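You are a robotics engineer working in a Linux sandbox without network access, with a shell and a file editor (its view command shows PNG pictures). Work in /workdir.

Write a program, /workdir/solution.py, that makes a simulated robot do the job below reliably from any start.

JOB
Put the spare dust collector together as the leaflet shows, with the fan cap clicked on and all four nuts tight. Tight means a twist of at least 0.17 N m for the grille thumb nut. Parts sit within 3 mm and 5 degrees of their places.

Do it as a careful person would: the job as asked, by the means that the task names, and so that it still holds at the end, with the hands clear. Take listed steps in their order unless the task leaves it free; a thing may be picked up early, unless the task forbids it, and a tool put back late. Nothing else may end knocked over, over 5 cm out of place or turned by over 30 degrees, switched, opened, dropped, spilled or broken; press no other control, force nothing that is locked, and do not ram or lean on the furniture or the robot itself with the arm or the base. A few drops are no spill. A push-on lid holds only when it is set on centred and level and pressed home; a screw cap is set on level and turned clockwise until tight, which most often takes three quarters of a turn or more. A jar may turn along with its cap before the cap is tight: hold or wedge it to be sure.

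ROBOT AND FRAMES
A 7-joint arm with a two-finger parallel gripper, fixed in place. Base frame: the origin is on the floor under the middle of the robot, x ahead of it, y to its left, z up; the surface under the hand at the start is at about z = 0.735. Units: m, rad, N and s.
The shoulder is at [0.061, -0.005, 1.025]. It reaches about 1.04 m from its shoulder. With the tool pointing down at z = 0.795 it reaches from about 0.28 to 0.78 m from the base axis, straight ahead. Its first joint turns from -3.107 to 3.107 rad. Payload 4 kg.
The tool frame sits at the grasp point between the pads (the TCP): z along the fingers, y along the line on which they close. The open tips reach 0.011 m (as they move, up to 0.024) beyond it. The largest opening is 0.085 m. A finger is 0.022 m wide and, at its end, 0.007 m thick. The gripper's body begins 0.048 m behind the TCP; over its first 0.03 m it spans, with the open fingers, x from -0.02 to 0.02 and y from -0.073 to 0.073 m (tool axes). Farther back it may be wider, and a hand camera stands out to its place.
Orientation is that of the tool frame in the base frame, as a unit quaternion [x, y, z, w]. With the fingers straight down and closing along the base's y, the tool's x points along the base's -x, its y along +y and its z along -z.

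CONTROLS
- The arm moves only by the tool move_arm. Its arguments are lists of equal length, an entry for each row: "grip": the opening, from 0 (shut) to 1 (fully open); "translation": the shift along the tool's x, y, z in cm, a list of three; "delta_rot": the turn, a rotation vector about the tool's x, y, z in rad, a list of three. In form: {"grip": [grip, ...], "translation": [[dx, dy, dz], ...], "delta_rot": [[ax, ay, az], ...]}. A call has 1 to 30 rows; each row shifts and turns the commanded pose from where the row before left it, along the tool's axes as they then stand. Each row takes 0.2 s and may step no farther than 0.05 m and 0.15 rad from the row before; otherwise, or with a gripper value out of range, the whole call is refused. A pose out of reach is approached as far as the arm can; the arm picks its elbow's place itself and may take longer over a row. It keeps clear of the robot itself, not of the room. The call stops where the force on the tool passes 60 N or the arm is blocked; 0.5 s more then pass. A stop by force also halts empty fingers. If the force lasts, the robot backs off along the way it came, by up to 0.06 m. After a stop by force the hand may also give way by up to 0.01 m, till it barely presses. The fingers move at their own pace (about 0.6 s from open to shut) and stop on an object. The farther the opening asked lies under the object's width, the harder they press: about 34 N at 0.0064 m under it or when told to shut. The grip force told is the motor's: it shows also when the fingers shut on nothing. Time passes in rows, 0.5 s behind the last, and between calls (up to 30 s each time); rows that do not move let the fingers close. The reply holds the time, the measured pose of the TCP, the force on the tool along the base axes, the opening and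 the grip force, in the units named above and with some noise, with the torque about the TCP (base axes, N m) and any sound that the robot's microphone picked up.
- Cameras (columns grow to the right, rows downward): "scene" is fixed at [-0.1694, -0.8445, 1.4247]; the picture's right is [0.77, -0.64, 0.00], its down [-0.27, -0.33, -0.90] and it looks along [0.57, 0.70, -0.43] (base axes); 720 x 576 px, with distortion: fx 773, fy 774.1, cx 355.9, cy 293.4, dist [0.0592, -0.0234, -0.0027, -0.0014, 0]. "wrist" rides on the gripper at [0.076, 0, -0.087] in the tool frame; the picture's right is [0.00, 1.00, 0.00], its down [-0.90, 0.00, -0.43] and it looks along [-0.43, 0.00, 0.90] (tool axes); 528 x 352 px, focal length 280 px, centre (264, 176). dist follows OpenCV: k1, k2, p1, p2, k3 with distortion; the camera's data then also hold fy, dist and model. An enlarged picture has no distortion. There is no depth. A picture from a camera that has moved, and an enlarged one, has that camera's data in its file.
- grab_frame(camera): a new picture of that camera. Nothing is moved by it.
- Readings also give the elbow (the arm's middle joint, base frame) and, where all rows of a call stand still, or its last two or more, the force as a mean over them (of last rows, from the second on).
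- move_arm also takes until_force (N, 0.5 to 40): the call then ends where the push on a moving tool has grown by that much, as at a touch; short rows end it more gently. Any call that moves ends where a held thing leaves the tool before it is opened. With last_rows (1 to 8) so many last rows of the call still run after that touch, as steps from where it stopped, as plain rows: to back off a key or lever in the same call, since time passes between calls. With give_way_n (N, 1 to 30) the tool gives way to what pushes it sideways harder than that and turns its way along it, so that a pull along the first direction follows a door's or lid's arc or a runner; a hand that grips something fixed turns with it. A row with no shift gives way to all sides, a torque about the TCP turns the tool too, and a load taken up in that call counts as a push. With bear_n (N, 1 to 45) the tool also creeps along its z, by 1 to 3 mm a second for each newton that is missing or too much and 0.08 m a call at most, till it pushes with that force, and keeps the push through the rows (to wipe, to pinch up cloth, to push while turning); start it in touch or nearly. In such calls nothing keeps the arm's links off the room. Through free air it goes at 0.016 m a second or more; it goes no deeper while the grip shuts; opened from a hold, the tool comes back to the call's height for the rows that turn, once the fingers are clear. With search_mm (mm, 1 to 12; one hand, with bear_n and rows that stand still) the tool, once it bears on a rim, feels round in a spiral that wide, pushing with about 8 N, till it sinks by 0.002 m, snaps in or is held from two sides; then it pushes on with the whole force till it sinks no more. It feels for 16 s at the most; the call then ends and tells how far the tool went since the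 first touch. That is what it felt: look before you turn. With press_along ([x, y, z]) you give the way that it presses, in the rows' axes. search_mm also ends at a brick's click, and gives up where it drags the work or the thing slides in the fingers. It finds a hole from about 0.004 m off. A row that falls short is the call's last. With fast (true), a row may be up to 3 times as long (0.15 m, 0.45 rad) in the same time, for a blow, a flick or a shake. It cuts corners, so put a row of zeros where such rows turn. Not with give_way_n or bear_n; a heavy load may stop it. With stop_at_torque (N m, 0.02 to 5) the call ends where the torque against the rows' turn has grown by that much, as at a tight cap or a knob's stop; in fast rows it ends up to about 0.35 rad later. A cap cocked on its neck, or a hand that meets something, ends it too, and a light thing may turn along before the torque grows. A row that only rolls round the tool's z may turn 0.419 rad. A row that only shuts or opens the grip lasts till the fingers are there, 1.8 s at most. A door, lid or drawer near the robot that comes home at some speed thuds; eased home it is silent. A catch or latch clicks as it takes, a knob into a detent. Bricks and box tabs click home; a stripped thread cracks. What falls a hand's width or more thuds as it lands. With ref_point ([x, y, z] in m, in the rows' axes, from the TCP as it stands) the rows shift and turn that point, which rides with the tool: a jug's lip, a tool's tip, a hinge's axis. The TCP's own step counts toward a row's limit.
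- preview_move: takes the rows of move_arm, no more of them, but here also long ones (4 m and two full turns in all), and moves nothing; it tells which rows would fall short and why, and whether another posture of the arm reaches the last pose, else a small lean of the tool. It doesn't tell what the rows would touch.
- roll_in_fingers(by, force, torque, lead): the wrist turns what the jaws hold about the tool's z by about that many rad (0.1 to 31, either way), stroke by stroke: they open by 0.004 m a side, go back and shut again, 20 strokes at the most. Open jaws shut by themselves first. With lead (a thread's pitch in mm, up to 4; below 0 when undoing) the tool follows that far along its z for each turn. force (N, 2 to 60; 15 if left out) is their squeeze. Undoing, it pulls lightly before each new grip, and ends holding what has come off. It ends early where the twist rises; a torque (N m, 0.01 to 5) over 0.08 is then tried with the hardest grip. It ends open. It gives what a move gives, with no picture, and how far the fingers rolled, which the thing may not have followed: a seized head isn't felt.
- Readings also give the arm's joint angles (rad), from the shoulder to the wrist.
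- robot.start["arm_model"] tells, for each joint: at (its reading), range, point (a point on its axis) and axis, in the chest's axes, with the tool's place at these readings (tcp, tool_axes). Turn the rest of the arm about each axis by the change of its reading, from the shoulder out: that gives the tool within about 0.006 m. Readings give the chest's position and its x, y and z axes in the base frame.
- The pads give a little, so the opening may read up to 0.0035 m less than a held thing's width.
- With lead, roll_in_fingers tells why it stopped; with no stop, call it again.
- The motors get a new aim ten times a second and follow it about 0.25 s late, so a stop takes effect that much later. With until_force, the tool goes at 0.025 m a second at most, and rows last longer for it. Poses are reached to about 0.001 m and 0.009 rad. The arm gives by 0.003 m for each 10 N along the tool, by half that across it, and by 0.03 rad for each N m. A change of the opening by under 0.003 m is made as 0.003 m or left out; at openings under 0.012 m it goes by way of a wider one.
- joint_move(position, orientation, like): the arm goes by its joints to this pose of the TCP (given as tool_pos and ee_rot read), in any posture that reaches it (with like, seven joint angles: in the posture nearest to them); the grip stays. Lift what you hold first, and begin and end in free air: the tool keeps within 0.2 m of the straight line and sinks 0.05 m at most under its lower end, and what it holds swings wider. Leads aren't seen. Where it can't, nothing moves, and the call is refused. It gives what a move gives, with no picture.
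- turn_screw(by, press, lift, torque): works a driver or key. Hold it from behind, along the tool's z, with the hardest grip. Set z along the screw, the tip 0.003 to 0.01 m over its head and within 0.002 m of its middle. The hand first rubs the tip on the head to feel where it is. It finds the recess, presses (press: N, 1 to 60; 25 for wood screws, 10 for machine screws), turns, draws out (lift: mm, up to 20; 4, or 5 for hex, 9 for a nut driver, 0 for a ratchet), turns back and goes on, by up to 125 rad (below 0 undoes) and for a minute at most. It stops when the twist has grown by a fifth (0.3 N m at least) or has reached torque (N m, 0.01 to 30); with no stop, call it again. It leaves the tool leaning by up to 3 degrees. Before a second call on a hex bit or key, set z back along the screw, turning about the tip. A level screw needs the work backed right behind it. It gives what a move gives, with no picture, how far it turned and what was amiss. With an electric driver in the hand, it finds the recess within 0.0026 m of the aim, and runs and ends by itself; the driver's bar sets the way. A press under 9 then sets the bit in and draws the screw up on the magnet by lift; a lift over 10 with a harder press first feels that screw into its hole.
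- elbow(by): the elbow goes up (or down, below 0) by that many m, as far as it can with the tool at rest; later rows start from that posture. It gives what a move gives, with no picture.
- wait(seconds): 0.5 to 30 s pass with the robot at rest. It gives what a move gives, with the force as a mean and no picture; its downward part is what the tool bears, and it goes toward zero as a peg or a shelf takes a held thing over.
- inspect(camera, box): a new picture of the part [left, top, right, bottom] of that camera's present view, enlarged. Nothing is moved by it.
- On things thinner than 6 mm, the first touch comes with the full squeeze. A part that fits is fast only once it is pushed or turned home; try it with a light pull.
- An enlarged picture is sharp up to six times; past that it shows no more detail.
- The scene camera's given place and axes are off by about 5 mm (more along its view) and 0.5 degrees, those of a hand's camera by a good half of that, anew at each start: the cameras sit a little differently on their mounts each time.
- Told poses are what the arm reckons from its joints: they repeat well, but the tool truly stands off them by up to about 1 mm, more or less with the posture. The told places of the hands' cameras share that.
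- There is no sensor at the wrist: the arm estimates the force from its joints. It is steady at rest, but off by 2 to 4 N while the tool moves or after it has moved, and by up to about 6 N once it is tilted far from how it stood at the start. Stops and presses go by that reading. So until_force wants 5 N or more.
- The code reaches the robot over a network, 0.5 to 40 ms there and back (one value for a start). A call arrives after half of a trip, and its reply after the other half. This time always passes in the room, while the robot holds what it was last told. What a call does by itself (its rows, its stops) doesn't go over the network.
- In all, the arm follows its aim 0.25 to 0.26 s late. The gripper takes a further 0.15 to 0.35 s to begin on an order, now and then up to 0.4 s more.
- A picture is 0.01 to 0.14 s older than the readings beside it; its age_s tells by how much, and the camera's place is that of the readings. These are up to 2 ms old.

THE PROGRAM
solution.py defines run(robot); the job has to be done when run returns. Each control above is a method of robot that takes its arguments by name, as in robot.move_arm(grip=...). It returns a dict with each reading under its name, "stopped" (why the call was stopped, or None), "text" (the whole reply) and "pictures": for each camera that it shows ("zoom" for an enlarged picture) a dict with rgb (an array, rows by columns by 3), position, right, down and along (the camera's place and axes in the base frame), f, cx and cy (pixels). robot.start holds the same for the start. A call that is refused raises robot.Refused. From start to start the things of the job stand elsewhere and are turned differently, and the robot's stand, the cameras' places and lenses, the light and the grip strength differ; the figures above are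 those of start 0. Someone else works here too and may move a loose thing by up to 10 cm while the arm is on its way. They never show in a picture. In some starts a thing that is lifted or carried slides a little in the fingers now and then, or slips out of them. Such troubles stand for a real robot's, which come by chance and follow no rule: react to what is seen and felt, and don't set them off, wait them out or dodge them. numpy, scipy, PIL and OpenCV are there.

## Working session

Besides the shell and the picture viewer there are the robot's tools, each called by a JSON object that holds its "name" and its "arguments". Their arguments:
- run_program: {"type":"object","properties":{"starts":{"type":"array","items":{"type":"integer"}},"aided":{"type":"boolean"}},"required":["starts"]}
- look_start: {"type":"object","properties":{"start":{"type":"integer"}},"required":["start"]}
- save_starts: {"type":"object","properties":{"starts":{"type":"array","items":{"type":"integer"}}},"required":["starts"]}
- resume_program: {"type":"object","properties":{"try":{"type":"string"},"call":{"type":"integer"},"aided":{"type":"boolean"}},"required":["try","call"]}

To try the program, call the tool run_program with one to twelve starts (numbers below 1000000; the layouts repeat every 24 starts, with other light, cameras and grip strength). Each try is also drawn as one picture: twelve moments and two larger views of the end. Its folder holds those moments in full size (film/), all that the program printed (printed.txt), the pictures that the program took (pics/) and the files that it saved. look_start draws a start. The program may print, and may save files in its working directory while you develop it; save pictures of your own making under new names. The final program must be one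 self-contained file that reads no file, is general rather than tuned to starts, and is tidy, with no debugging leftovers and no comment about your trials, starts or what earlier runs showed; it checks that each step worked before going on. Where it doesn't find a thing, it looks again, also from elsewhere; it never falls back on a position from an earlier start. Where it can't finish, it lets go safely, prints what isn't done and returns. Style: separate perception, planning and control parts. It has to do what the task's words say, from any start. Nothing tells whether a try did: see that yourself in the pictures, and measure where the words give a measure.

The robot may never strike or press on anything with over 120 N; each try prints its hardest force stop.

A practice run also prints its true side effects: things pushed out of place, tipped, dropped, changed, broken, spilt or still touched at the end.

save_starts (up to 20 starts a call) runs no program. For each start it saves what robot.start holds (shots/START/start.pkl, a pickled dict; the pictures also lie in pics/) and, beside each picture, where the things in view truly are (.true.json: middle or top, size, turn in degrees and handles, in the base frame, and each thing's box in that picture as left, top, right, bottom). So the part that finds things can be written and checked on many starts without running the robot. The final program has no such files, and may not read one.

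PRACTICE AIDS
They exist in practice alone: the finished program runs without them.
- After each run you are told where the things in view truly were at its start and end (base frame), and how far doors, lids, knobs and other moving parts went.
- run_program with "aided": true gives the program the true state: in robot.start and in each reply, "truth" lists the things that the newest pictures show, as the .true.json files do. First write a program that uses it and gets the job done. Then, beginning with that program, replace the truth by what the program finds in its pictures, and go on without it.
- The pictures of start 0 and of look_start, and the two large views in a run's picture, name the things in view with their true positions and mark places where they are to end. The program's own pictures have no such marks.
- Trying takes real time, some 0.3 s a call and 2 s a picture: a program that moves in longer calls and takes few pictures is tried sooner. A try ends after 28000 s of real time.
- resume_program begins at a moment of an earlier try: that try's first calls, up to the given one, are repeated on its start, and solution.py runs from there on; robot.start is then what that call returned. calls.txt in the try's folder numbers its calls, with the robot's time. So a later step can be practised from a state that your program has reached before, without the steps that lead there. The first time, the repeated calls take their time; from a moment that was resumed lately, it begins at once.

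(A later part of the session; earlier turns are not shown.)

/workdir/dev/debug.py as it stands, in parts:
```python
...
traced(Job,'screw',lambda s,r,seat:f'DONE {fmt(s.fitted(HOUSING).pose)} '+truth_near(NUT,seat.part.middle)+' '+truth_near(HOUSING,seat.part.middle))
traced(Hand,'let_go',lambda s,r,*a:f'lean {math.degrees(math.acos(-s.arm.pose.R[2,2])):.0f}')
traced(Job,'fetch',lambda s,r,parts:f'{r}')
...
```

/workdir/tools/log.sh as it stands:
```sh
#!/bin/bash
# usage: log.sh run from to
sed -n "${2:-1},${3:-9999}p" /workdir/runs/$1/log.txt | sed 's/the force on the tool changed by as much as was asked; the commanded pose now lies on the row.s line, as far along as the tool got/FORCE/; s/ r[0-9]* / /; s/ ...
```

{"name": "run_program", "arguments": {"starts": [344,346,348,349,350,351,352,354,356,357,358,359]}}

```text
start 344: the program ran to its end; ended at 1097 s after 647 calls; force stops 0; side effects: none; picture: runs/033_start344/film.png
truly, at the start (base frame, m): dust collector housing middle [0.55, -0.068, 0.784], turned 13.0 degrees; fan motor middle [0.518, 0.155, 0.76], turned 1.0 degrees; fan wheel middle [0.679, 0.179, 0.747], turned -90.0 degrees; spacer sleeve middle [0.785, -0.058, 0.76], turned -118.0 degrees; spacer sleeve middle [0.769, -0.325, 0.764], turned 155.0 degrees; spacer sleeve middle [0.729, -0.123, 0.76], turned -168.0 degrees; spacer sleeve middle [0.67, -0.334, 0.764], turned -1.0 degrees; filter frame middle [0.695, 0.348, 0.75], turned -90.0 degrees; pleated filter middle [0.561, 0.264, 0.747], turned -166.0 degrees; pleated filter middle [0.548, -0.487, 0.747], turned 67.0 degrees; slotted grille middle [0.765, -0.479, 0.756], turned 95.0 degrees; wrist rest middle [0.763, 0.182, 0.751], turned -90.0 degrees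; fan cap middle [0.407, 0.151, 0.74], turned 24.0 degrees; grille thumb nut middle [0.593, -0.248, 0.746], turned -90.0 degrees; grille thumb nut middle [0.631, -0.306, 0.746], turned 24.0 degrees; grille thumb nut middle [0.547, -0.381, 0.746], turned -100.0 degrees
truly, at the end (base frame, m): dust collector housing middle [0.547, -0.067, 0.784], turned 12.0 degrees; filter frame middle [0.546, -0.067, 0.807], turned -168.0 degrees; pleated filter middle [0.581, -0.059, 0.809], turned 12.0 degrees; pleated filter middle [0.511, -0.074, 0.809], turned 12.0 degrees; slotted grille middle [0.546, -0.067, 0.828], turned 11.0 degrees; wrist rest middle [0.534, -0.007, 0.834], turned -169.0 degrees; grille thumb nut middle [0.499, -0.139, 0.829], turned -90.0 degrees; grille thumb nut middle [0.594, 0.005, 0.829], turned -2.0 degrees; grille thumb nut middle [0.475, -0.019, 0.829], turned -120.0 degrees; grille thumb nut middle [0.619, -0.114, 0.829], turned -2.0 degrees; fan parts tray middle [0.645, 0.28, 0.739], turned -90.0 degrees; dust collector leaflet middle [0.914, 0.007, 0.868], turned -91.0 degrees
The dust collector is assembled.

start 346: the program ran to its end; ended at 1087 s after 621 calls; force stops 0; side effects: none; picture: runs/033_start346/film.png
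truly, at the start (base frame, m): dust collector housing middle [0.588, 0.104, 0.784], turned -42.0 degrees; fan motor middle [0.583, 0.424, 0.76], turned -92.0 degrees; fan wheel middle [0.717, 0.332, 0.748], turned -92.0 degrees; spacer sleeve middle [0.766, 0.069, 0.76], turned 163.0 degrees; spacer sleeve middle [0.738, -0.133, 0.764], turned 63.0 degrees; spacer sleeve middle [0.738, -0.001, 0.76], turned -39.0 degrees; spacer sleeve middle [0.666, -0.134, 0.764], turned -80.0 degrees; filter frame middle [0.738, 0.5, 0.75], turned -92.0 degrees; pleated filter middle [0.586, 0.546, 0.747], turned 147.0 degrees; pleated filter middle [0.603, -0.315, 0.747], turned 0.0 degrees; slotted grille middle [0.752, -0.254, 0.756], turned -97.0 degrees; wrist rest middle [0.8, 0.332, 0.751], turned -92.0 degrees; fan cap middle [0.516, 0.331, 0.74], turned 161.0 degrees; grille thumb nut middle [0.643, -0.098, 0.746], turned -90.0 degrees; grille thumb nut middle [0.629, -0.195, 0.746], turned -19.0 degrees; grille thumb nut middle [0.594, -0.074, 0.746], turned -22.0 degrees
truly, at the end (base frame, m): dust collector housing middle [0.584, 0.103, 0.784], turned -42.0 degrees; filter frame middle [0.584, 0.104, 0.807], turned -42.0 degrees; pleated filter middle [0.611, 0.079, 0.809], turned 138.0 degrees; pleated filter middle [0.557, 0.128, 0.809], turned 138.0 degrees; slotted grille middle [0.583, 0.103, 0.828], turned -42.0 degrees; wrist rest middle [0.625, 0.149, 0.834], turned 138.0 degrees; grille thumb nut middle [0.498, 0.099, 0.829], turned -108.0 degrees; grille thumb nut middle [0.67, 0.108, 0.829], turned -8.0 degrees; grille thumb nut middle [0.589, 0.017, 0.829], turned 74.0 degrees; grille thumb nut middle [0.58, 0.19, 0.829], turned 102.0 degrees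; fan parts tray middle [0.686, 0.434, 0.739], turned -92.0 degrees
The dust collector is assembled.

start 348: the program ran to its end; ended at 1229 s after 686 calls; force stops 0; side effects: none; picture: runs/033_start348/film.png
truly, at the start (base frame, m): dust collector housing middle [0.62, 0.219, 0.784], turned 20.0 degrees; fan motor middle [0.382, 0.565, 0.757], turned 15.0 degrees; fan wheel middle [0.634, 0.426, 0.747], turned 83.0 degrees; spacer sleeve middle [0.778, 0.065, 0.76], turned 123.0 degrees; spacer sleeve middle [0.586, 0.012, 0.764], turned -60.0 degrees; spacer sleeve middle [0.756, 0.141, 0.76], turned 33.0 degrees; spacer sleeve middle [0.757, -0.059, 0.764], turned -139.0 degrees; filter frame middle [0.695, 0.598, 0.75], turned -90.0 degrees; pleated filter middle [0.567, 0.644, 0.747], turned 9.0 degrees; pleated filter middle [0.551, -0.25, 0.747], turned -11.0 degrees; slotted grille middle [0.781, -0.228, 0.754], turned 67.0 degrees; wrist rest middle [0.763, 0.432, 0.751], turned -90.0 degrees; fan cap middle [0.362, 0.366, 0.74], turned -163.0 degrees; grille thumb nut middle [0.534, 0.062, 0.742], turned 94.0 degrees; grille thumb nut middle [0.578, -0.037, 0.746], turned -155.0 degrees; grille thumb nut middle [0.416, -0.201, 0.742], turned 123.0 degrees
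truly, at the end (base frame, m): dust collector housing middle [0.62, 0.219, 0.784], turned 19.0 degrees; filter frame middle [0.619, 0.219, 0.807], turned 19.0 degrees; pleated filter middle [0.653, 0.231, 0.809], turned 19.0 degrees; pleated filter middle [0.585, 0.208, 0.809], turned -161.0 degrees; slotted grille middle [0.62, 0.22, 0.828], turned 19.0 degrees; wrist rest middle [0.6, 0.279, 0.834], turned -161.0 degrees; grille thumb nut middle [0.697, 0.181, 0.829], turned 74.0 degrees; grille thumb nut middle [0.542, 0.257, 0.829], turned -134.0 degrees; grille thumb nut middle [0.582, 0.142, 0.829], turned 138.0 degrees; grille thumb nut middle [0.658, 0.297, 0.829], turned -165.0 degrees; fan parts tray middle [0.645, 0.53, 0.739], turned -90.0 degrees
The dust collector is assembled.

start 349: the program ran to its end; ended at 1139 s after 647 calls; force stops 0; side effects: none; picture: runs/033_start349/film.png
truly, at the start (base frame, m): dust collector housing middle [0.647, 0.129, 0.784], turned -1.0 degrees; fan motor middle [0.55, 0.358, 0.76], turned -90.0 degrees; fan wheel middle [0.679, 0.379, 0.747], turned -90.0 degrees; spacer sleeve middle [0.638, -0.028, 0.764], turned 68.0 degrees; spacer sleeve middle [0.633, -0.09, 0.764], turned -180.0 degrees; spacer sleeve middle [0.705, 0.251, 0.76], turned -25.0 degrees; spacer sleeve middle [0.628, -0.128, 0.764], turned -68.0 degrees; filter frame middle [0.695, 0.548, 0.75], turned -90.0 degrees; pleated filter middle [0.553, 0.55, 0.747], turned 0.0 degrees; pleated filter middle [0.567, -0.232, 0.747], turned -17.0 degrees; slotted grille middle [0.695, -0.248, 0.756], turned -90.0 degrees; wrist rest middle [0.763, 0.382, 0.751], turned -90.0 degrees; fan cap middle [0.445, 0.521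, 0.74], turned -169.0 degrees; grille thumb nut middle [0.589, 0.011, 0.742], turned 12.0 degrees; grille thumb nut middle [0.676, -0.138, 0.746], turned -38.0 degrees; grille thumb nut middle [0.426, -0.025, 0.742], turned -128.0 degrees
truly, at the end (base frame, m): dust collector housing middle [0.646, 0.13, 0.784], turned -2.0 degrees; filter frame middle [0.646, 0.13, 0.807], turned -2.0 degrees; pleated filter middle [0.682, 0.128, 0.809], turned -2.0 degrees; pleated filter middle [0.61, 0.13, 0.809], turned 178.0 degrees; slotted grille middle [0.646, 0.13, 0.828], turned -2.0 degrees; wrist rest middle [0.649, 0.192, 0.834], turned 178.0 degrees; grille thumb nut middle [0.705, 0.066, 0.829], turned -70.0 degrees; grille thumb nut middle [0.588, 0.193, 0.829], turned -39.0 degrees; grille thumb nut middle [0.583, 0.071, 0.829], turned -128.0 degrees; grille thumb nut middle [0.71, 0.188, 0.829], turned -9.0 degrees; grille parts tray middle [0.645, -0.18, 0.741], turned -90.0 degrees; dust collector leaflet middle [0.909, 0.123, 0.868], turned -88.0 degrees
The dust collector is assembled.

start 350: the program ran to its end; ended at 1841 s after 966 calls; force stops 0; side effects: none; picture: runs/033_start350/film.png
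truly, at the start (base frame, m): dust collector housing middle [0.596, 0.111, 0.784], turned -174.0 degrees; fan motor middle [0.556, 0.378, 0.76], turned 156.0 degrees; fan wheel middle [0.679, 0.329, 0.747], turned -90.0 degrees; spacer sleeve middle [0.73, 0.111, 0.76], turned 142.0 degrees; spacer sleeve middle [0.768, -0.151, 0.764], turned -176.0 degrees; spacer sleeve middle [0.757, -0.012, 0.76], turned -162.0 degrees; spacer sleeve middle [0.662, -0.189, 0.764], turned -118.0 degrees; filter frame middle [0.695, 0.498, 0.75], turned -90.0 degrees; pleated filter middle [0.553, 0.5, 0.747], turned 0.0 degrees; pleated filter middle [0.56, -0.239, 0.747], turned 8.0 degrees; slotted grille middle [0.725, -0.316, 0.756], turned -8.0 degrees; wrist rest middle [0.763, 0.332, 0.751], turned -90.0 degrees; fan cap middle [0.398, 0.381, 0.74], turned 131.0 degrees; grille thumb nut middle [0.626, -0.159, 0.746], turned -95.0 degrees; grille thumb nut middle [0.705, -0.132, 0.746], turned -105.0 degrees; grille thumb nut middle [0.498, -0.323, 0.746], turned -133.0 degrees
truly, at the end (base frame, m): dust collector housing middle [0.592, 0.112, 0.784], turned -171.0 degrees; filter frame middle [0.593, 0.112, 0.807], turned 9.0 degrees; pleated filter middle [0.628, 0.118, 0.809], turned 9.0 degrees; pleated filter middle [0.558, 0.106, 0.809], turned -171.0 degrees; slotted grille middle [0.593, 0.112, 0.828], turned -171.0 degrees; wrist rest middle [0.602, 0.05, 0.834], turned -171.0 degrees; grille thumb nut middle [0.542, 0.042, 0.829], turned -113.0 degrees; grille thumb nut middle [0.662, 0.061, 0.829], turned -145.0 degrees; grille thumb nut middle [0.522, 0.162, 0.829], turned -124.0 degrees; grille thumb nut middle [0.643, 0.182, 0.829], turned 129.0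 degrees; grille parts tray middle [0.635, -0.229, 0.741], turned -91.0 degrees; dust collector leaflet middle [0.909, 0.107, 0.868], turned -88.0 degrees
The dust collector is assembled.

start 351: the program ran to its end; ended at 1080 s after 630 calls; force stops 0; side effects: none; picture: runs/033_start351/film.png
truly, at the start (base frame, m): dust collector housing middle [0.538, 0.157, 0.784], turned 132.0 degrees; fan motor middle [0.55, 0.526, 0.76], turned -94.0 degrees; fan wheel middle [0.655, 0.396, 0.748], turned -172.0 degrees; spacer sleeve middle [0.734, 0.178, 0.76], turned 70.0 degrees; spacer sleeve middle [0.631, -0.142, 0.764], turned -99.0 degrees; spacer sleeve middle [0.681, 0.262, 0.76], turned 88.0 degrees; spacer sleeve middle [0.694, -0.088, 0.764], turned -153.0 degrees; filter frame middle [0.695, 0.548, 0.75], turned -90.0 degrees; pleated filter middle [0.386, 0.335, 0.743], turned 140.0 degrees; pleated filter middle [0.545, -0.307, 0.747], turned 125.0 degrees; slotted grille middle [0.695, -0.248, 0.756], turned -90.0 degrees; wrist rest middle [0.763, 0.382, 0.751], turned -90.0 degrees; fan cap middle [0.543, 0.45, 0.744], turned 70.0 degrees; grille thumb nut middle [0.576, -0.127, 0.746], turned -95.0 degrees; grille thumb nut middle [0.766, -0.124, 0.746], turned -30.0 degrees; grille thumb nut middle [0.421, -0.014, 0.742], turned 45.0 degrees
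truly, at the end (base frame, m): dust collector housing middle [0.538, 0.154, 0.784], turned 130.0 degrees; filter frame middle [0.538, 0.154, 0.807], turned -50.0 degrees; pleated filter middle [0.515, 0.182, 0.809], turned 130.0 degrees; pleated filter middle [0.562, 0.127, 0.809], turned 131.0 degrees; slotted grille middle [0.539, 0.155, 0.828], turned 130.0 degrees; wrist rest middle [0.492, 0.115, 0.834], turned 130.0 degrees; grille thumb nut middle [0.624, 0.147, 0.829], turned -87.0 degrees; grille thumb nut middle [0.531, 0.068, 0.829], turned -41.0 degrees; grille thumb nut middle [0.545, 0.24, 0.829], turned 89.0 degrees; grille thumb nut middle [0.452, 0.162, 0.829], turned 95.0 degrees; grille parts tray middle [0.645, -0.18, 0.741], turned -90.0 degrees; dust collector leaflet middle [0.9, 0.15, 0.868], turned -90.0 degrees
The dust collector is assembled.

start 352: the program ran to its end; ended at 1282 s after 716 calls; force stops 0; side effects: none; picture: runs/033_start352/film.png
truly, at the start (base frame, m): dust collector housing middle [0.551, 0.261, 0.784], turned -38.0 degrees; fan motor middle [0.361, 0.442, 0.757], turned 112.0 degrees; fan wheel middle [0.679, 0.479, 0.747], turned -90.0 degrees; spacer sleeve middle [0.749, 0.219, 0.76], turned 6.0 degrees; spacer sleeve middle [0.586, 0.055, 0.764], turned -13.0 degrees; spacer sleeve middle [0.663, 0.036, 0.764], turned 39.0 degrees; spacer sleeve middle [0.691, -0.024, 0.764], turned -12.0 degrees; filter frame middle [0.626, 0.636, 0.75], turned 0.0 degrees; pleated filter middle [0.354, 0.604, 0.743], turned -155.0 degrees; pleated filter middle [0.542, -0.103, 0.747], turned 1.0 degrees; slotted grille middle [0.695, -0.148, 0.756], turned -90.0 degrees; wrist rest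 middle [0.763, 0.482, 0.751], turned -90.0 degrees; fan cap middle [0.509, 0.438, 0.744], turned 100.0 degrees; grille thumb nut middle [0.764, 0.008, 0.746], turned 20.0 degrees; grille thumb nut middle [0.587, 0.01, 0.746], turned 61.0 degrees; grille thumb nut middle [0.46, 0.073, 0.742], turned -24.0 degrees
truly, at the end (base frame, m): dust collector housing middle [0.549, 0.262, 0.784], turned -39.0 degrees; filter frame middle [0.548, 0.262, 0.807], turned 141.0 degrees; pleated filter middle [0.577, 0.24, 0.809], turned 141.0 degrees; pleated filter middle [0.52, 0.285, 0.809], turned 141.0 degrees; slotted grille middle [0.548, 0.262, 0.828], turned -39.0 degrees; wrist rest middle [0.587, 0.311, 0.834], turned 141.0 degrees; grille thumb nut middle [0.635, 0.271, 0.829], turned 107.0 degrees; grille thumb nut middle [0.463, 0.252, 0.829], turned 110.0 degrees; grille thumb nut middle [0.558, 0.176, 0.829], turned -12.0 degrees; grille thumb nut middle [0.539, 0.347, 0.829], turned 73.0 degrees; grille parts tray middle [0.645, -0.08, 0.741], turned -90.0 degrees
The dust collector is assembled.

start 354: the program ran to its end; ended at 1168 s after 664 calls; force stops 0; side effects: none; picture: runs/033_start354/film.png
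truly, at the start (base frame, m): dust collector housing middle [0.709, 0.129, 0.784], turned 164.0 degrees; fan motor middle [0.562, 0.399, 0.76], turned 112.0 degrees; fan wheel middle [0.682, 0.373, 0.748], turned 104.0 degrees; spacer sleeve middle [0.705, -0.02, 0.764], turned -174.0 degrees; spacer sleeve middle [0.673, -0.258, 0.764], turned 68.0 degrees; spacer sleeve middle [0.806, -0.024, 0.764], turned -142.0 degrees; spacer sleeve middle [0.577, 0.015, 0.76], turned -177.0 degrees; filter frame middle [0.716, 0.535, 0.75], turned -86.0 degrees; pleated filter middle [0.575, 0.528, 0.747], turned 4.0 degrees; pleated filter middle [0.591, -0.226, 0.747], turned 154.0 degrees; slotted grille middle [0.788, -0.219, 0.756], turned 87.0 degrees; wrist rest middle [0.795, 0.374, 0.751], turned -86.0 degrees; fan cap middle [0.598, 0.449, 0.744], turned 97.0 degrees; grille thumb nut middle [0.643, -0.048, 0.746], turned -90.0 degrees; grille thumb nut middle [0.643, -0.106, 0.746], turned -90.0 degrees; grille thumb nut middle [0.57, -0.035, 0.746], turned -144.0 degrees
truly, at the end (base frame, m): dust collector housing middle [0.666, 0.1, 0.784], turned 165.0 degrees; filter frame middle [0.666, 0.099, 0.807], turned -15.0 degrees; pleated filter middle [0.632, 0.109, 0.809], turned -15.0 degrees; pleated filter middle [0.701, 0.09, 0.809], turned 165.0 degrees; slotted grille middle [0.667, 0.1, 0.828], turned 165.0 degrees; wrist rest middle [0.651, 0.04, 0.834], turned 165.0 degrees; grille thumb nut middle [0.74, 0.143, 0.829], turned -134.0 degrees; grille thumb nut middle [0.591, 0.056, 0.829], turned -78.0 degrees; grille thumb nut middle [0.622, 0.174, 0.829], turned -49.0 degrees; grille thumb nut middle [0.709, 0.025, 0.829], turned -110.0 degrees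; grille parts tray middle [0.695, -0.18, 0.741], turned -90.0 degrees
The dust collector is assembled.

start 356: the program ran to its end; ended at 1008 s after 593 calls; force stops 0; side effects: none; picture: runs/033_start356/film.png
truly, at the start (base frame, m): dust collector housing middle [0.621, 0.351, 0.784], turned -153.0 degrees; fan motor middle [0.542, 0.535, 0.76], turned -85.0 degrees; fan wheel middle [0.649, 0.58, 0.747], turned -49.0 degrees; spacer sleeve middle [0.766, 0.164, 0.764], turned -79.0 degrees; spacer sleeve middle [0.636, 0.129, 0.764], turned -1.0 degrees; spacer sleeve middle [0.671, 0.18, 0.764], turned -165.0 degrees; spacer sleeve middle [0.721, 0.061, 0.764], turned -41.0 degrees; filter frame middle [0.695, 0.748, 0.75], turned -90.0 degrees; pleated filter middle [0.425, 0.562, 0.743], turned 178.0 degrees; pleated filter middle [0.543, -0.085, 0.747], turned -162.0 degrees; slotted grille middle [0.741, -0.078, 0.756], turned 160.0 degrees; wrist rest middle [0.763, 0.582, 0.751], turned -90.0 degrees; fan cap middle [0.342, 0.531, 0.74], turned -94.0 degrees; grille thumb nut middle [0.605, 0.008, 0.746], turned -62.0 degrees; grille thumb nut middle [0.774, 0.118, 0.746], turned -80.0 degrees; grille thumb nut middle [0.537, 0.152, 0.746], turned -90.0 degrees
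truly, at the end (base frame, m): dust collector housing middle [0.605, 0.316, 0.784], turned -151.0 degrees; filter frame middle [0.606, 0.317, 0.807], turned -151.0 degrees; pleated filter middle [0.574, 0.299, 0.809], turned -152.0 degrees; pleated filter middle [0.637, 0.334, 0.809], turned 29.0 degrees; slotted grille middle [0.606, 0.317, 0.828], turned -151.0 degrees; wrist rest middle [0.763, 0.582, 0.751], turned -90.0 degrees; grille thumb nut middle [0.522, 0.341, 0.835], turned -31.0 degrees; grille thumb nut middle [0.629, 0.399, 0.829], turned -32.0 degrees; grille thumb nut middle [0.688, 0.292, 0.829], turned -95.0 degrees; grille thumb nut middle [0.581, 0.234, 0.829], turned -33.0 degrees; grille parts tray middle [0.645, 0.02, 0.741], turned -90.0 degrees
CRASH
Stopped: math domain error.
Not done: thumb nut, wrist rest.

start 357: the program ran to its end; ended at 1095 s after 629 calls; force stops 0; side effects: none; picture: runs/033_start357/film.png
truly, at the start (base frame, m): dust collector housing middle [0.616, 0.079, 0.784], turned -116.0 degrees; fan motor middle [0.463, 0.411, 0.757], turned -77.0 degrees; fan wheel middle [0.679, 0.329, 0.747], turned -90.0 degrees; spacer sleeve middle [0.707, -0.1, 0.764], turned 48.0 degrees; spacer sleeve middle [0.689, -0.139, 0.764], turned -38.0 degrees; spacer sleeve middle [0.775, 0.083, 0.76], turned 91.0 degrees; spacer sleeve middle [0.694, -0.176, 0.764], turned -120.0 degrees; filter frame middle [0.695, 0.498, 0.75], turned -90.0 degrees; pleated filter middle [0.552, 0.363, 0.747], turned 30.0 degrees; pleated filter middle [0.532, -0.172, 0.747], turned -1.0 degrees; slotted grille middle [0.695, -0.298, 0.756], turned -90.0 degrees; wrist rest middle [0.763, 0.332, 0.751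], turned -90.0 degrees; fan cap middle [0.457, 0.509, 0.74], turned -36.0 degrees; grille thumb nut middle [0.593, -0.098, 0.746], turned -90.0 degrees; grille thumb nut middle [0.583, -0.19, 0.746], turned -122.0 degrees; grille thumb nut middle [0.53, -0.287, 0.746], turned 146.0 degrees
truly, at the end (base frame, m): dust collector housing middle [0.614, 0.079, 0.784], turned -117.0 degrees; filter frame middle [0.614, 0.079, 0.807], turned -117.0 degrees; pleated filter middle [0.597, 0.047, 0.809], turned -117.0 degrees; pleated filter middle [0.631, 0.111, 0.809], turned 63.0 degrees; slotted grille middle [0.614, 0.079, 0.828], turned -117.0 degrees; wrist rest middle [0.669, 0.05, 0.834], turned -117.0 degrees; grille thumb nut middle [0.641, -0.003, 0.829], turned -120.0 degrees; grille thumb nut middle [0.588, 0.161, 0.829], turned -120.0 degrees; grille thumb nut middle [0.696, 0.105, 0.829], turned 179.0 degrees; grille thumb nut middle [0.532, 0.052, 0.829], turned 30.0 degrees; grille parts tray middle [0.645, -0.23, 0.741], turned -90.0 degrees; dust collector leaflet middle [0.91, 0.114, 0.868], turned -93.0 degrees
The dust collector is assembled.

start 358: the program ran to its end; ended at 1124 s after 667 calls; force stops 0; side effects: none; picture: runs/033_start358/film.png
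truly, at the start (base frame, m): dust collector housing middle [0.543, 0.247, 0.784], turned 2.0 degrees; fan motor middle [0.362, 0.445, 0.757], turned -21.0 degrees; fan wheel middle [0.679, 0.479, 0.747], turned -90.0 degrees; spacer sleeve middle [0.695, 0.03, 0.764], turned -59.0 degrees; spacer sleeve middle [0.646, -0.058, 0.764], turned -1.0 degrees; spacer sleeve middle [0.637, 0.119, 0.76], turned -1.0 degrees; spacer sleeve middle [0.716, -0.052, 0.764], turned -119.0 degrees; filter frame middle [0.695, 0.648, 0.75], turned -90.0 degrees; pleated filter middle [0.574, 0.684, 0.747], turned 6.0 degrees; pleated filter middle [0.537, -0.129, 0.747], turned -44.0 degrees; slotted grille middle [0.689, -0.166, 0.756], turned -90.0 degrees; wrist rest middle [0.763, 0.482, 0.751], turned -90.0 degrees; fan cap middle [0.407, 0.52, 0.74], turned -61.0 degrees; grille thumb nut middle [0.589, 0.035, 0.746], turned -90.0 degrees; grille thumb nut middle [0.589, -0.023, 0.746], turned -90.0 degrees; grille thumb nut middle [0.547, 0.049, 0.746], turned -58.0 degrees
truly, at the end (base frame, m): dust collector housing middle [0.54, 0.246, 0.784], turned 2.0 degrees; filter frame middle [0.54, 0.246, 0.807], turned -178.0 degrees; pleated filter middle [0.576, 0.247, 0.809], turned 2.0 degrees; pleated filter middle [0.504, 0.245, 0.809], turned 2.0 degrees; slotted grille middle [0.54, 0.246, 0.828], turned 2.0 degrees; wrist rest middle [0.537, 0.307, 0.834], turned -178.0 degrees; grille thumb nut middle [0.599, 0.309, 0.829], turned -93.0 degrees; grille thumb nut middle [0.603, 0.187, 0.829], turned -89.0 degrees; grille thumb nut middle [0.482, 0.183, 0.829], turned -86.0 degrees; grille thumb nut middle [0.477, 0.305, 0.829], turned -64.0 degrees; grille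 parts tray middle [0.64, -0.097, 0.741], turned -90.0 degrees
The dust collector is assembled.

start 359: the program ran to its end; ended at 1150 s after 656 calls; force stops 0; side effects: none; picture: runs/033_start359/film.png
truly, at the start (base frame, m): dust collector housing middle [0.595, 0.108, 0.784], turned -22.0 degrees; fan motor middle [0.424, 0.401, 0.757], turned 17.0 degrees; fan wheel middle [0.679, 0.329, 0.748], turned -90.0 degrees; spacer sleeve middle [0.739, 0.0, 0.76], turned -53.0 degrees; spacer sleeve middle [0.673, -0.175, 0.764], turned 145.0 degrees; spacer sleeve middle [0.629, -0.036, 0.76], turned -116.0 degrees; spacer sleeve middle [0.586, -0.036, 0.76], turned 145.0 degrees; filter frame middle [0.615, 0.495, 0.75], turned -4.0 degrees; pleated filter middle [0.405, 0.269, 0.743], turned 83.0 degrees; pleated filter middle [0.573, -0.243, 0.747], turned 2.0 degrees; slotted grille middle [0.786, -0.31, 0.754], turned 161.0 degrees; wrist rest middle [0.744, 0.436, 0.751], turned -90.0 degrees; fan cap middle [0.366, 0.341, 0.74], turned 141.0 degrees; grille thumb nut middle [0.65, -0.288, 0.746], turned 153.0 degrees; grille thumb nut middle [0.592, -0.33, 0.746], turned 53.0 degrees; grille thumb nut middle [0.415, -0.066, 0.742], turned -11.0 degrees
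truly, at the end (base frame, m): dust collector housing middle [0.593, 0.109, 0.784], turned -22.0 degrees; filter frame middle [0.592, 0.11, 0.807], turned -22.0 degrees; pleated filter middle [0.626, 0.096, 0.809], turned 158.0 degrees; pleated filter middle [0.559, 0.123, 0.809], turned 158.0 degrees; slotted grille middle [0.592, 0.11, 0.828], turned -23.0 degrees; wrist rest middle [0.616, 0.167, 0.834], turned 157.0 degrees; grille thumb nut middle [0.56, 0.189, 0.829], turned 153.0 degrees; grille thumb nut middle [0.626, 0.03, 0.829], turned 124.0 degrees; grille thumb nut middle [0.513, 0.076, 0.829], turned 36.0 degrees; grille thumb nut middle [0.673, 0.142, 0.829], turned 36.0 degrees; fan parts tray middle [0.645, 0.43, 0.739], turned -90.0 degrees; dust collector leaflet middle [0.911, 0.108, 0.868], turned -90.0 degrees
The dust collector is assembled.
```

```bash
cd /workdir
grep -n -A22 "CRASH" runs/033_start356/log.txt | cut -c1-200 | head -40; n=$(grep -n CRASH runs/033_start356/log.txt | head -1 | cut -d: -f1); tools/log.sh 033_start356 $((n-14)) $((n-1)) 230
```

```text
289:#591 t1005 r1597 CRASH Traceback (most recent call last):
290-  File "solution.py", line 2406, in do
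291-    try: _do(self)
292-         ~~~^^^^^^
293-  File "solution.py", line 2059, in do
294-    self.attempt(self.install, seat)
295-    ~~~~~~~~~~~~^^^^^^^^^^^^^^^^^^^^
296-  File "solution.py", line 2065, in attempt
297-    step(*arguments)
298-    ~~~~^^^^^^^^^^^^
299-  File "solution.py", line 2369, in w
300-    try: r=fn(self,*a,**k)
301-           ~~^^^^^^^^^^^^^
302-  File "solution.py", line 2199, in install
303-    self.check_fitted(seat, seat.part or (there[0] if there else self.fit(seat)))
304-                                                                 ~~~~~~~~^^^^^^
305-  File "solution.py", line 2228, in fit
306-    self.hand.let_go()
307-    ~~~~~~~~~~~~~~~~^^
308-  File "solution.py", line 2372, in w
309-    say(name,show(self,r,*a,**k) if show else '')
310-             ~~~~^^^^^^^^^^^^^^^
311-  File "solution.py", line 2382, in <lambda>
#573 t978 screw DONE [605.4 317.0 -0.8 y-151.3 t0.3] 
#573 t978 install DONE thumb nut [629.9 399.9 86.3 y-151.3 t0.1] 
#575 t984 match v575 thumb nut: sup 0.86 share 1.00 d [0.02 -1.15 0.22] [-0.03 0.21 2.55] surprise 0.7 [604.8 7.5 5.1 y27.9 t0.2]
#578 t988 match v578 thumb nut: sup 0.92 share 1.00 d [0.52 0.11 -0.39] [0.14 -0.14 0.23] surprise 1.7 [605.4 7.6 4.7 y27.9 t0.2]
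#579 t989 take thumb nut from tilt 0 pitch 0 skew 0 at [0. 0.] w 24.8 ff 18.8 in-hand offset [-0.36 0.1 -0.93] [-0.03 -0.13 -0.] q [-0.08 0.87 -0.15 1.49 0.16 0.79 0.09]
#581 t990 match v581 thumb nut: sup 0.96 share 0.68 d [0.31 -0.25 -0.03] [0.17 -0.01 0.01] surprise 1.0 [605.1 7.3 24.4 y27.8 t0.3]
#583 t995 match v583 thumb nut: sup 0.97 share 0.69 d [0. -0.06 -0.14] [0.47 -0.06 -0.06] surprise 0.5 [523.5 341.8 111.1 y58.3 t0.6]
#584 t995 match v584 grille: sup 0.96 share 0.61 d [0.47 -0.84 0.09] [-0.03 0.1 -0.15] surprise 0.5 [606.1 316.3 83.3 y-151.5 t0.0]
#587 t998 TEXT stopped in row 7: FORCE F [1.4 -1.6 -0.8] w 24.8
#587 t998 lower left 4.8 F [1.4 -1.6 -0.8] lateral [0.2 0.03]
#588 t1000 TEXT stopped in row 4: FORCE F [0.8 -0.7 -0.1] w 24.8
#588 t1000 lower left 4.8 F [0.8 -0.7 -0.1] lateral [0.13 -0.]
#589 t1002 TEXT the tool went since the first touch: [-0.0007, -0.0004, -0.005] / stopped in row 3: it sank and bears again, or is held from two sides; the commanded pose is now the measured one F [-1.01 -1.96 5.32] w 24.8
#589 t1002 feel_for left -0.3
```

```bash
cd /workdir; for s in 344 346 348 349 350 351 352 354 356 357 358 359; do echo "== $s: $(grep -h "SETBACK\|trace \|feel_for\|fetch " runs/033_start$s/log.txt | grep -v "^#[0-9]* t[0-9]* r[0-9]* \(take\|screw\|roll\|run_down\|fetch\) SETBACK" | sed 's/ t[0-9]* r[0-9]* / /; s/install SETBACK/!/; s/near.*//; s/  */ /g' | cut -c1-70 | tr '\n' '|')"; done
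```

```text
== 344: #260 fetch True|#440 ! the thumb nut is not between the fingers|#455 trace True 0 thumb nut |#627 fetch True|
== 346: #203 fetch True|#602 fetch True|
== 348: #205 fetch True|#259 fetch True|#635 ! the wrist rest is not where it was|#649 trace True 0 wrist rest |#666 fetch True|
== 349: #62 ! the arm was stopped on its way|#76 trace True 0 motor |#228 fetch True|#628 fetch True|
== 350: #282 feel_for left -0.9|#361 feel_for left -1.4|#440 feel_for left -0.4|#519 feel_for left -0.1|#693 ! a nut does not get tight|#866 ! a nut does not get tight|#947 fetch True|
== 351: #204 fetch True|#373 feel_for left -0.7|#611 fetch True|
== 352: #194 ! the filter frame is not where it was|#208 trace True 0 filter frame |#222 fetch True|#304 ! the thumb nut is not between the fingers|#318 trace True 0 thumb nut |#696 fetch True|
== 354: #71 ! the arm was stopped on its way|#85 trace True 0 motor |#240 fetch True|#564 feel_for left -4.8|#645 fetch True|
== 356: #68 bring_housing_|#111 ! the fan wheel has left the fingers|#125 trace True 0 fan wheel |#260 fetch True|#433 feel_for left -1.3|#589 feel_for left -0.3|
== 357: #610 fetch True|
== 358: #210 fetch True|#262 fetch True|#628 fetch True|#633 ! the wrist rest is not between the fingers|#647 trace True 0 wrist rest |
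== 359: #80 ! the arm was stopped on its way|#94 trace True 0 fan wheel |#296 ! the thumb nut is not between the fingers|#310 trace True 0 thumb nut |#635 fetch True|
```

```bash
cd /workdir; sed -i 's/math.acos(-s.arm.pose.R\[2,2\])/math.acos(np.clip(-s.arm.pose.R[2,2],-1,1))/' dev/debug.py; grep -n "math.acos\|math.asin\|math.sqrt" src/[a-y]_*.py | cut -c1-170; n=$(grep -n "^#519 .*feel_for" runs/033_start350/log.txt | cut -d: -f1); tools/log.sh 033_start350 $((n-8)) $((n+130)) 170 | grep -v "roll \|elbow" | head -60
```

```text
src/a_head.py:101:        return math.acos(min(1.0, max(-1.0, self.R[2, 2])))
src/b_shapes.py:96:                    angle = math.atan2(away[1], away[0]) + side * math.acos(radius / norm(away))
src/c_models.py:159:    return math.sqrt((57.5 * MM) ** 2 - (width / 2 - 5.7 * MM) ** 2) - 33.3 * MM
src/d_fit.py:166:    extent = math.sqrt((motion ** 2).sum((1, 2)).mean())
src/e_part.py:33:        return math.sqrt(change @ np.linalg.solve(self.covariance + self.noise(found, view), change))
src/g_reach.py:42:        elbow = math.acos(np.clip(
src/g_reach.py:49:        bend = math.acos(np.clip(rest[2, 2], -1, 1))
src/g_reach.py:67:        return math.acos(np.clip(unit(out) @ top, -1, 1)), (norm(out) - out @ top) * top[2]
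src/g_reach.py:91:        room = math.sqrt(max((self.longest + 5 * MM) ** 2 - wrist[2] ** 2, 0.01))
src/h_plan.py:192:            off = math.acos(np.clip(-grasp.square.R[2, 2], -1, 1))
#511 t884 match v511 thumb nut: sup 0.99 share 0.63 d [-0.33 0.28 -0.57] [0.19 0.15 -0.08] surprise 0.9 [497.4 -322.2 24.2 y17.3 t0.2]
#513 t890 match v513 thumb nut: sup 0.96 share 0.64 d [-0.42 -0.13 -0.6] [0.21 0.07 -0.13] surprise 0.8 [528.6 163.6 110.5 y36.6 t0.4]
#514 t890 match v514 grille: sup 0.94 share 0.68 d [0.14 1.36 -0.14] [-0.16 -0.05 0.06] surprise 0.8 [597.7 110.9 83.4 y-173.3 t0.1]
#517 t894 TEXT stopped in row 9: FORCE F [-0.4 0. -0.4] w 24.4
#517 t894 lower left 5.2 F [-0.4 0. -0.4] lateral [-0.13 -0.28]
#518 t896 TEXT stopped in row 4: FORCE F [0.5 -0.1 -0.4] w 24.4
#518 t896 lower left 4.8 F [0.5 -0.1 -0.4] lateral [-0.17 0.26]
#519 t903 TEXT the tool went since the first touch: [-0.005, -0.0007, -0.0004] / stopped in row 3: it sank and bears again, or is held from two sides; the commanded pose 
#519 t903 feel_for left -0.1
#521 t906 let_go lean 1
#522 t906 match v522 thumb nut: sup 0.17 share 1.00 d [-0.71 1.6 0.07] [-0.21 0.2 -0.05] surprise 2.5 [529.3 166.0 92.8 y36.8 t0.3]
#524 t907 match v524 grille: sup 0.96 share 0.60 d [-2.72 2.52 0.45] [-0.03 0.06 2.17] surprise 1.8 [595.0 113.4 83.9 y-171.1 t0.1]
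#525 t907 match v525 thumb nut: sup 0.86 share 1.00 d [-0.75 0.18 0.52] [0.01 -1.65 -0.13] surprise 1.6 [524.8 164.5 93.6 y36.7 t1.7]
#528 t915 match v528 grille: sup 0.99 share 0.35 d [-0.06 -0.84 -0.06] [0.16 -0.08 0.12] surprise 0.8 [595.0 112.6 83.7 y-171.0 t0.2]
#577 t1025 run_down q [-0.27 0.99 -1.17 1.6 0.96 1.23 1.84]
#578 t1025 match v578 grille: sup 0.86 share 0.24 d [-0.23 -0.73 -0.02] [0.13 0.08 0.24] surprise 0.7 [594.7 111.9 83.7 y-170.8 t0.2]
#579 t1025 match v579 thumb nut: sup 0.91 share 1.00 d [-0.95 0.06 -1.96] [0.05 0.38 -0.9] surprise 5.7 [523.8 162.4 86.8 y-171.7 t0.4]
#584 t1044 TEXT fingers rolled: 0.593 / strokes: 2 F [-0.49 -0.65 -0.88] w 37.6
#584 t1044 tighten False
#588 t1050 match v588 grille: sup 0.99 share 0.39 d [-0.27 0.24 0.02] [0.04 -0.07 0.11] surprise 0.4 [594.5 112.1 83.7 y-170.7 t0.1]
#601 t1079 run_down q [-0.29 1.01 -1.22 1.61 1. 1.25 1.81]
#602 t1079 match v602 grille: sup 0.89 share 0.25 d [0.17 -0.09 0.] [0.08 0.11 -0.08] surprise 0.5 [594.7 112.0 83.7 y-170.8 t0.2]
#603 t1079 match v603 thumb nut: sup 0.92 share 1.00 d [-0.93 0.17 -1.86] [0.23 0.39 -4.3] surprise 6.4 [523.7 162.6 86.9 y-175.1 t0.5]
#608 t1098 TEXT fingers rolled: 0.593 / strokes: 2 F [0.53 -0.21 -0.72] w 37.6
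#608 t1098 tighten False
#612 t1104 match v612 grille: sup 0.99 share 0.38 d [-0.38 0.3 0.14] [0.02 -0.08 0.11] surprise 0.5 [594.3 112.3 83.9 y-170.7 t0.2]
#631 t1146 run_down q [-0.29 0.99 -1.19 1.61 0.97 1.23 1.84]
#632 t1146 match v632 grille: sup 0.88 share 0.25 d [0.1 -0.66 -0.33] [0.06 0.04 -0.1] surprise 0.7 [594.4 111.6 83.5 y-170.8 t0.2]
#633 t1146 match v633 thumb nut: sup 0.91 share 1.00 d [-0.89 0.3 -1.95] [0.23 0.39 -5.36] surprise 7.0 [523.4 162.4 86.7 y-176.1 t0.5]
#638 t1167 TEXT fingers rolled: 0.593 / strokes: 2 F [-0.7 -1.91 0.66] w 37.6
#638 t1167 tighten False
#642 t1173 match v642 grille: sup 0.99 share 0.38 d [0.12 0.53 0.11] [-0.01 -0.09 0.16] surprise 0.5 [594.5 112.2 83.7 y-170.6 t0.2]
#685 t1268 run_down q [-0.28 0.99 -1.18 1.6 0.96 1.23 1.83]
#686 t1268 match v686 grille: sup 0.88 share 0.26 d [-0.2 -0.02 0.16] [0.05 0.09 -0.07] surprise 0.5 [594.3 112.2 83.8 y-170.7 t0.2]
#687 t1268 match v687 thumb nut: sup 0.90 share 1.00 d [-1.06 0.12 -2.06] [0.19 0.42 -7.02] surprise 8.2 [523.1 162.6 86.8 y-177.7 t0.5]
#692 t1288 TEXT fingers rolled: 0.593 / strokes: 2 F [0.49 -0.87 0.52] w 37.6
#692 t1288 tighten False
#693 t1289 screw SETBACK a nut does not get tight
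#693 t1289 install SETBACK a nut does not get tight
#693 t1289 put_back 
#698 t1295 seek_assembly 
#699 t1295 match v699 thumb nut: sup 0.77 share 1.00 d [-0.83 0.14 -5.19] [0.23 0.27 -7.09] surprise 3.4 [523.2 162.7 87.9 y-177.8 t0.4]
#701 t1299 match v701 grille: sup 0.99 share 0.37 d [0.37 -0.33 0.1] [0.14 -0.11 0.06] surprise 0.8 [594.5 111.9 83.9 y-170.7 t0.2]
#750 t1411 run_down q [-0.28 0.99 -1.18 1.6 0.97 1.23 1.84]
#751 t1411 match v751 grille: sup 0.89 share 0.26 d [-0.71 -0.01 -0.11] [0.07 0.1 -0.12] surprise 0.6 [593.8 111.9 83.7 y-170.8 t0.1]
#752 t1411 match v752 thumb nut: sup 0.92 share 1.00 d [-0.77 0.01 -1.93] [0.23 0.4 -8.46] surprise 8.0 [523.0 162.4 86.9 y-179.3 t0.5]
#757 t1423 TEXT fingers rolled: 0.593 / strokes: 1 F [0.05 0.15 -0.51] w 37.6
#757 t1423 tighten False
#761 t1429 match v761 grille: sup 0.94 share 0.38 d [-0.71 0.28 0.33] [0.41 -0.27 0.26] surprise 2.1 [593.1 112.2 84.1 y-170.5 t0.6]
#774 t1459 run_down q [-0.26 0.95 -1.11 1.61 0.91 1.18 1.88]
#775 t1459 match v775 grille: sup 0.86 share 0.25 d [0.83 -0.35 -0.36] [-0.09 0.16 -0.26] surprise 1.0 [593.9 111.8 83.6 y-170.8 t0.1]
#776 t1459 match v776 thumb nut: sup 0.92 share 1.00 d [-0.83 0.67 -2.06] [0.17 0.42 -8.99] surprise 8.7 [523.0 163.0 86.8 y-179.8 t0.5]
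#781 t1471 TEXT fingers rolled: 0.593 / strokes: 1 F [0.47 -1.03 0.63] w 37.6
#781 t1471 tighten False
#785 t1477 match v785 grille: sup 0.99 share 0.38 d [0.16 0.07 -0.09] [-0.04 -0.05 0.13] surprise 0.3 [594.1 111.9 83.6 y-170.7 t0.2]
#804 t1519 run_down q [-0.27 0.97 -1.15 1.61 0.94 1.2 1.85]
#805 t1519 match v805 grille: sup 0.88 share 0.25 d [-0.47 0.01 -0.08] [-0.01 0.12 -0.06] surprise 0.5 [593.6 111.9 83.6 y-170.7 t0.2]
#806 t1519 match v806 thumb nut: sup 0.92 share 1.00 d [-0.83 -0. -2.08] [0.29 0.4 -9.62] surprise 8.9 [522.6 162.3 86.6 y179.7 t0.6]
#811 t1531 TEXT fingers rolled: 0.593 / strokes: 1 F [0.79 -0.31 0.29] w 37.6
```

```bash
cd /workdir; n=$(grep -n "^#811 .*tighten" runs/033_start350/log.txt | cut -d: -f1); tools/log.sh 033_start350 $n $((n+200)) 150 | grep "tighten\|rolled\|SETBACK\|DONE" | head -14; echo; grep -h "roll 0.4\|tighten" runs/033_start350/log.txt | sed 's/ r[0-9]* / /; s/  */ /g' | cut -c1-110; echo; for s in 344 346 348 349 351 352 354 357 358 359; do echo "$s $(grep -h "roll 0.4\|rolled" runs/033_start$s/log.txt | sed 's/.*Mz \([-0-9.]*\).*ff \(.*\)/Mz\1,ff\2/; s/.*rolled: \([0-9.]*\).*strokes: \([0-9]*\).*/r\1s\2/; s/.*rolled: \([0-9.]*\).*/r\1/' | tr '\n' ' ')"; done; grep -h "rolled" runs/033_start344/log.txt | head -2 | cut -c1-300
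```

```text
#811 t1531 tighten False
#865 t1651 TEXT fingers rolled: 0.593 / strokes: 2 F [-0.26 -0.78 -0.05] w 37.6
#865 t1651 tighten False
#866 t1653 screw SETBACK a nut does not get tight
#866 t1653 install SETBACK a nut does not get tight
#930 t1790 TEXT fingers rolled: 0.035 / strokes: 2 / stopped: the twist at the wrist rose to the torque asked for F [0.6 0.56 -0.74] w 37.6
#930 t1790 tighten True
#931 t1791 screw DONE [593.2 111.9 -0.6 y-170.6 t0.0] 
#931 t1791 install DONE thumb nut [523.4 162.3 86.8 y-170.7 t0.1] 
#964 t1839 install DONE wrist rest [602.6 50.9 87.2 y-170.5 t0.1] 

#341 t515 roll 0.4 F [ 0. 0.6 -1. ] Mz 0.29 sw 0.77 w 24.4 ff 25.5
#343 t528 tighten True
#421 t686 roll 0.4 F [ 0.5 -1. 1. ] Mz 0.33 sw 0.86 w 24.8 ff 25.2
#423 t699 tighten True
#500 t857 roll 0.4 F [1.8 2.3 0.2] Mz 0.12 sw 0.85 w 24.8 ff 25.4
#502 t871 tighten True
#582 t1029 roll 0.4 F [-0.6 -0.5 0.7] Mz 0.21 sw 0.84 w 24.8 ff 25.3
#584 t1044 tighten False
#606 t1083 roll 0.4 F [-0.1 -0.3 0. ] Mz 0.24 sw 0.89 w 24.8 ff 26.1
#608 t1098 tighten False
#636 t1151 roll 0.4 F [ 2. -0.2 1. ] Mz 0.16 sw 0.85 w 24.8 ff 25.4
#638 t1167 tighten False
#690 t1272 roll 0.4 F [ 1.4 -1.1 0.9] Mz 0.27 sw 0.85 w 24.8 ff 25.8
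#692 t1288 tighten False
#755 t1415 roll 0.4 F [-0.5 -0.1 -0.4] Mz 0.16 sw 0.84 w 24.8 ff 25.9
#757 t1423 tighten False
#779 t1463 roll 0.4 F [0.6 0. 0.7] Mz 0.24 sw 0.77 w 24.8 ff 25.6
#781 t1471 tighten False
#809 t1522 roll 0.4 F [ 1.4 0.3 -1.2] Mz 0.28 sw 0.81 w 24.8 ff 25.8
#811 t1531 tighten False
#863 t1636 roll 0.4 F [ 0.4 -1.2 -0.9] Mz 0.23 sw 0.85 w 24.4 ff 25.8
#865 t1651 tighten False
#928 t1777 roll 0.4 F [-0.6 -1.1 -0.2] Mz 0.21 sw 0.84 w 24.4 ff 26.1
#930 t1790 tighten True

344 Mz0.31,ff36.5 r0.017s2 Mz0.38,ff36.9 r0.017s2 Mz0.24,ff36.5 r0.262s2 Mz0.24,ff36.9 r0.017s2 
346 Mz0.00,ff31.5 r0.017s2 Mz0.21,ff32.1 r0.0s2 Mz0.13,ff31.5 r0.314s2 Mz0.26,ff32.1 r0.017s2 
348 Mz0.21,ff27.2 r0.017s2 Mz0.49,ff26.1 r0.314s2 Mz0.34,ff26.9 r0.017s2 Mz0.36,ff26.7 r0.593s2 Mz0.31,ff27.2 r0.035s2 
349 Mz0.49,ff30.7 r0.262s2 Mz0.37,ff30.2 r0.035s2 Mz0.36,ff30.8 r0.0s2 Mz0.36,ff31.4 r0.017s2 
351 Mz0.13,ff38.1 r0.017s2 Mz0.32,ff37.6 r0.017s2 Mz0.39,ff38.3 r0.017s2 Mz0.23,ff37.6 r0.0s2 
352 Mz0.38,ff28.0 r0.017s2 Mz0.34,ff27.9 r0.593s2 Mz0.29,ff27.7 r0.593s1 Mz0.35,ff27.4 r0.017s2 Mz0.19,ff27.6 r0.035s2 Mz0.07,ff27.9 r0.017s2 
354 Mz0.10,ff30.8 r0.017s2 Mz-0.01,ff30.8 r0.017s2 Mz0.05,ff31.2 r0.035s2 Mz0.14,ff30.4 r0.017s2 
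357 Mz0.13,ff25.2 r0.035s2 Mz0.20,ff26.0 r0.035s2 Mz0.35,ff25.8 r0.593s2 Mz0.24,ff25.7 r0.017s2 Mz0.16,ff25.3 r0.017s2 
358 Mz0.22,ff25.1 r0.017s2 Mz0.36,ff25.5 r0.017s2 Mz0.59,ff25.7 r0.017s2 Mz0.41,ff26.1 r0.017s2 
359 Mz0.26,ff26.7 r0.035s2 Mz0.16,ff26.9 r0.017s2 Mz0.14,ff26.5 r0.035s2 Mz0.11,ff26.9 r0.035s2 
#355 t545 r763    TEXT fingers rolled: 0.017 / strokes: 2 / stopped: the twist at the wrist rose to the torque asked for F [-1.41  0.68 -0.35] w 36.3
#433 t704 r1065    TEXT fingers rolled: 0.017 / strokes: 2 / stopped: the twist at the wrist rose to the torque asked for F [-2.25 -0.44 -1.45] w 36.3
```

```bash
cd /workdir; for d in runs/03[0-3]_*; do f=$(grep -h "take filter frame" $d/log.txt | sed 's/.* ff \([0-9.]*\).*/\1/' | tail -1); n=$(grep -h "roll 0.4" $d/log.txt | sed 's/.* ff //' | head -1); echo "$f ${d#runs/} nut:$n T$(grep -c 'tighten True' $d/log.txt) F$(grep -c 'tighten False' $d/log.txt)"; done | sort -n | column -c 200 | head -30
```

```text
bash: column: command not found
```

```bash
cd /workdir; for d in runs/03[0-3]_*; do f=$(grep -h "take filter frame" $d/log.txt | sed 's/.* ff \([0-9.]*\).*/\1/' | tail -1); n=$(grep -h "roll 0.4" $d/log.txt | sed 's/.* ff //' | head -1); echo "$f:${d#runs/0??_start}:$n:T$(grep -c 'tighten True' $d/log.txt)F$(grep -c 'tighten False' $d/log.txt)"; done | sort -n | tr '\n' ' '
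```

```text
:201::T0F0 :323::T0F0 20.4:208:23.8:T4F0 20.6:315:24.0:T4F1 20.9:208::T0F0 21.9:356:24.6:T3F0 22.6:212:25.9:T4F0 22.8:357:25.2:T4F1 23.0:358:25.1:T4F0 23.1:350:25.5:T4F8 23.4:329:27.1:T4F0 23.5:314:26.9:T4F3 23.5:348:27.2:T4F1 23.6:200::T0F0 23.6:202::T0F0 23.8:200:26.5:T4F2 23.8:204:26.6:T4F1 23.8:204::T0F0 24.0:359:26.7:T4F0 24.3:214::T0F0 24.6:202:27.1:T4F1 24.8:312:27.9:T4F2 24.9:352:28.0:T4F2 25.8:203:28.8:T4F0 26.0:316:28.8:T4F0 27.6:349:30.7:T4F0 27.8:354:30.8:T4F0 28.7:346:31.5:T4F0 29.0:331:31.9:T3F0 29.6:207::T0F0 29.8:205:33.6:T4F0 29.9:207:32.9:T4F0 30.5:205::T0F0 30.9:313:33.7:T4F0 33.5:213::T0F0 33.7:344:36.5:T4F0 34.6:351:38.1:T4F0 36.0:220:40.0:T4F0 36.3:215::T0F0 36.7:317:38.8:T4F0 37.1:210:39.7:T4F0 37.2:206::T0F0 37.4:206:40.9:T4F0 37.9:319:41.8:T4F0 39.7:321::T0F0 40.4:318:43.5:T4F0 
```

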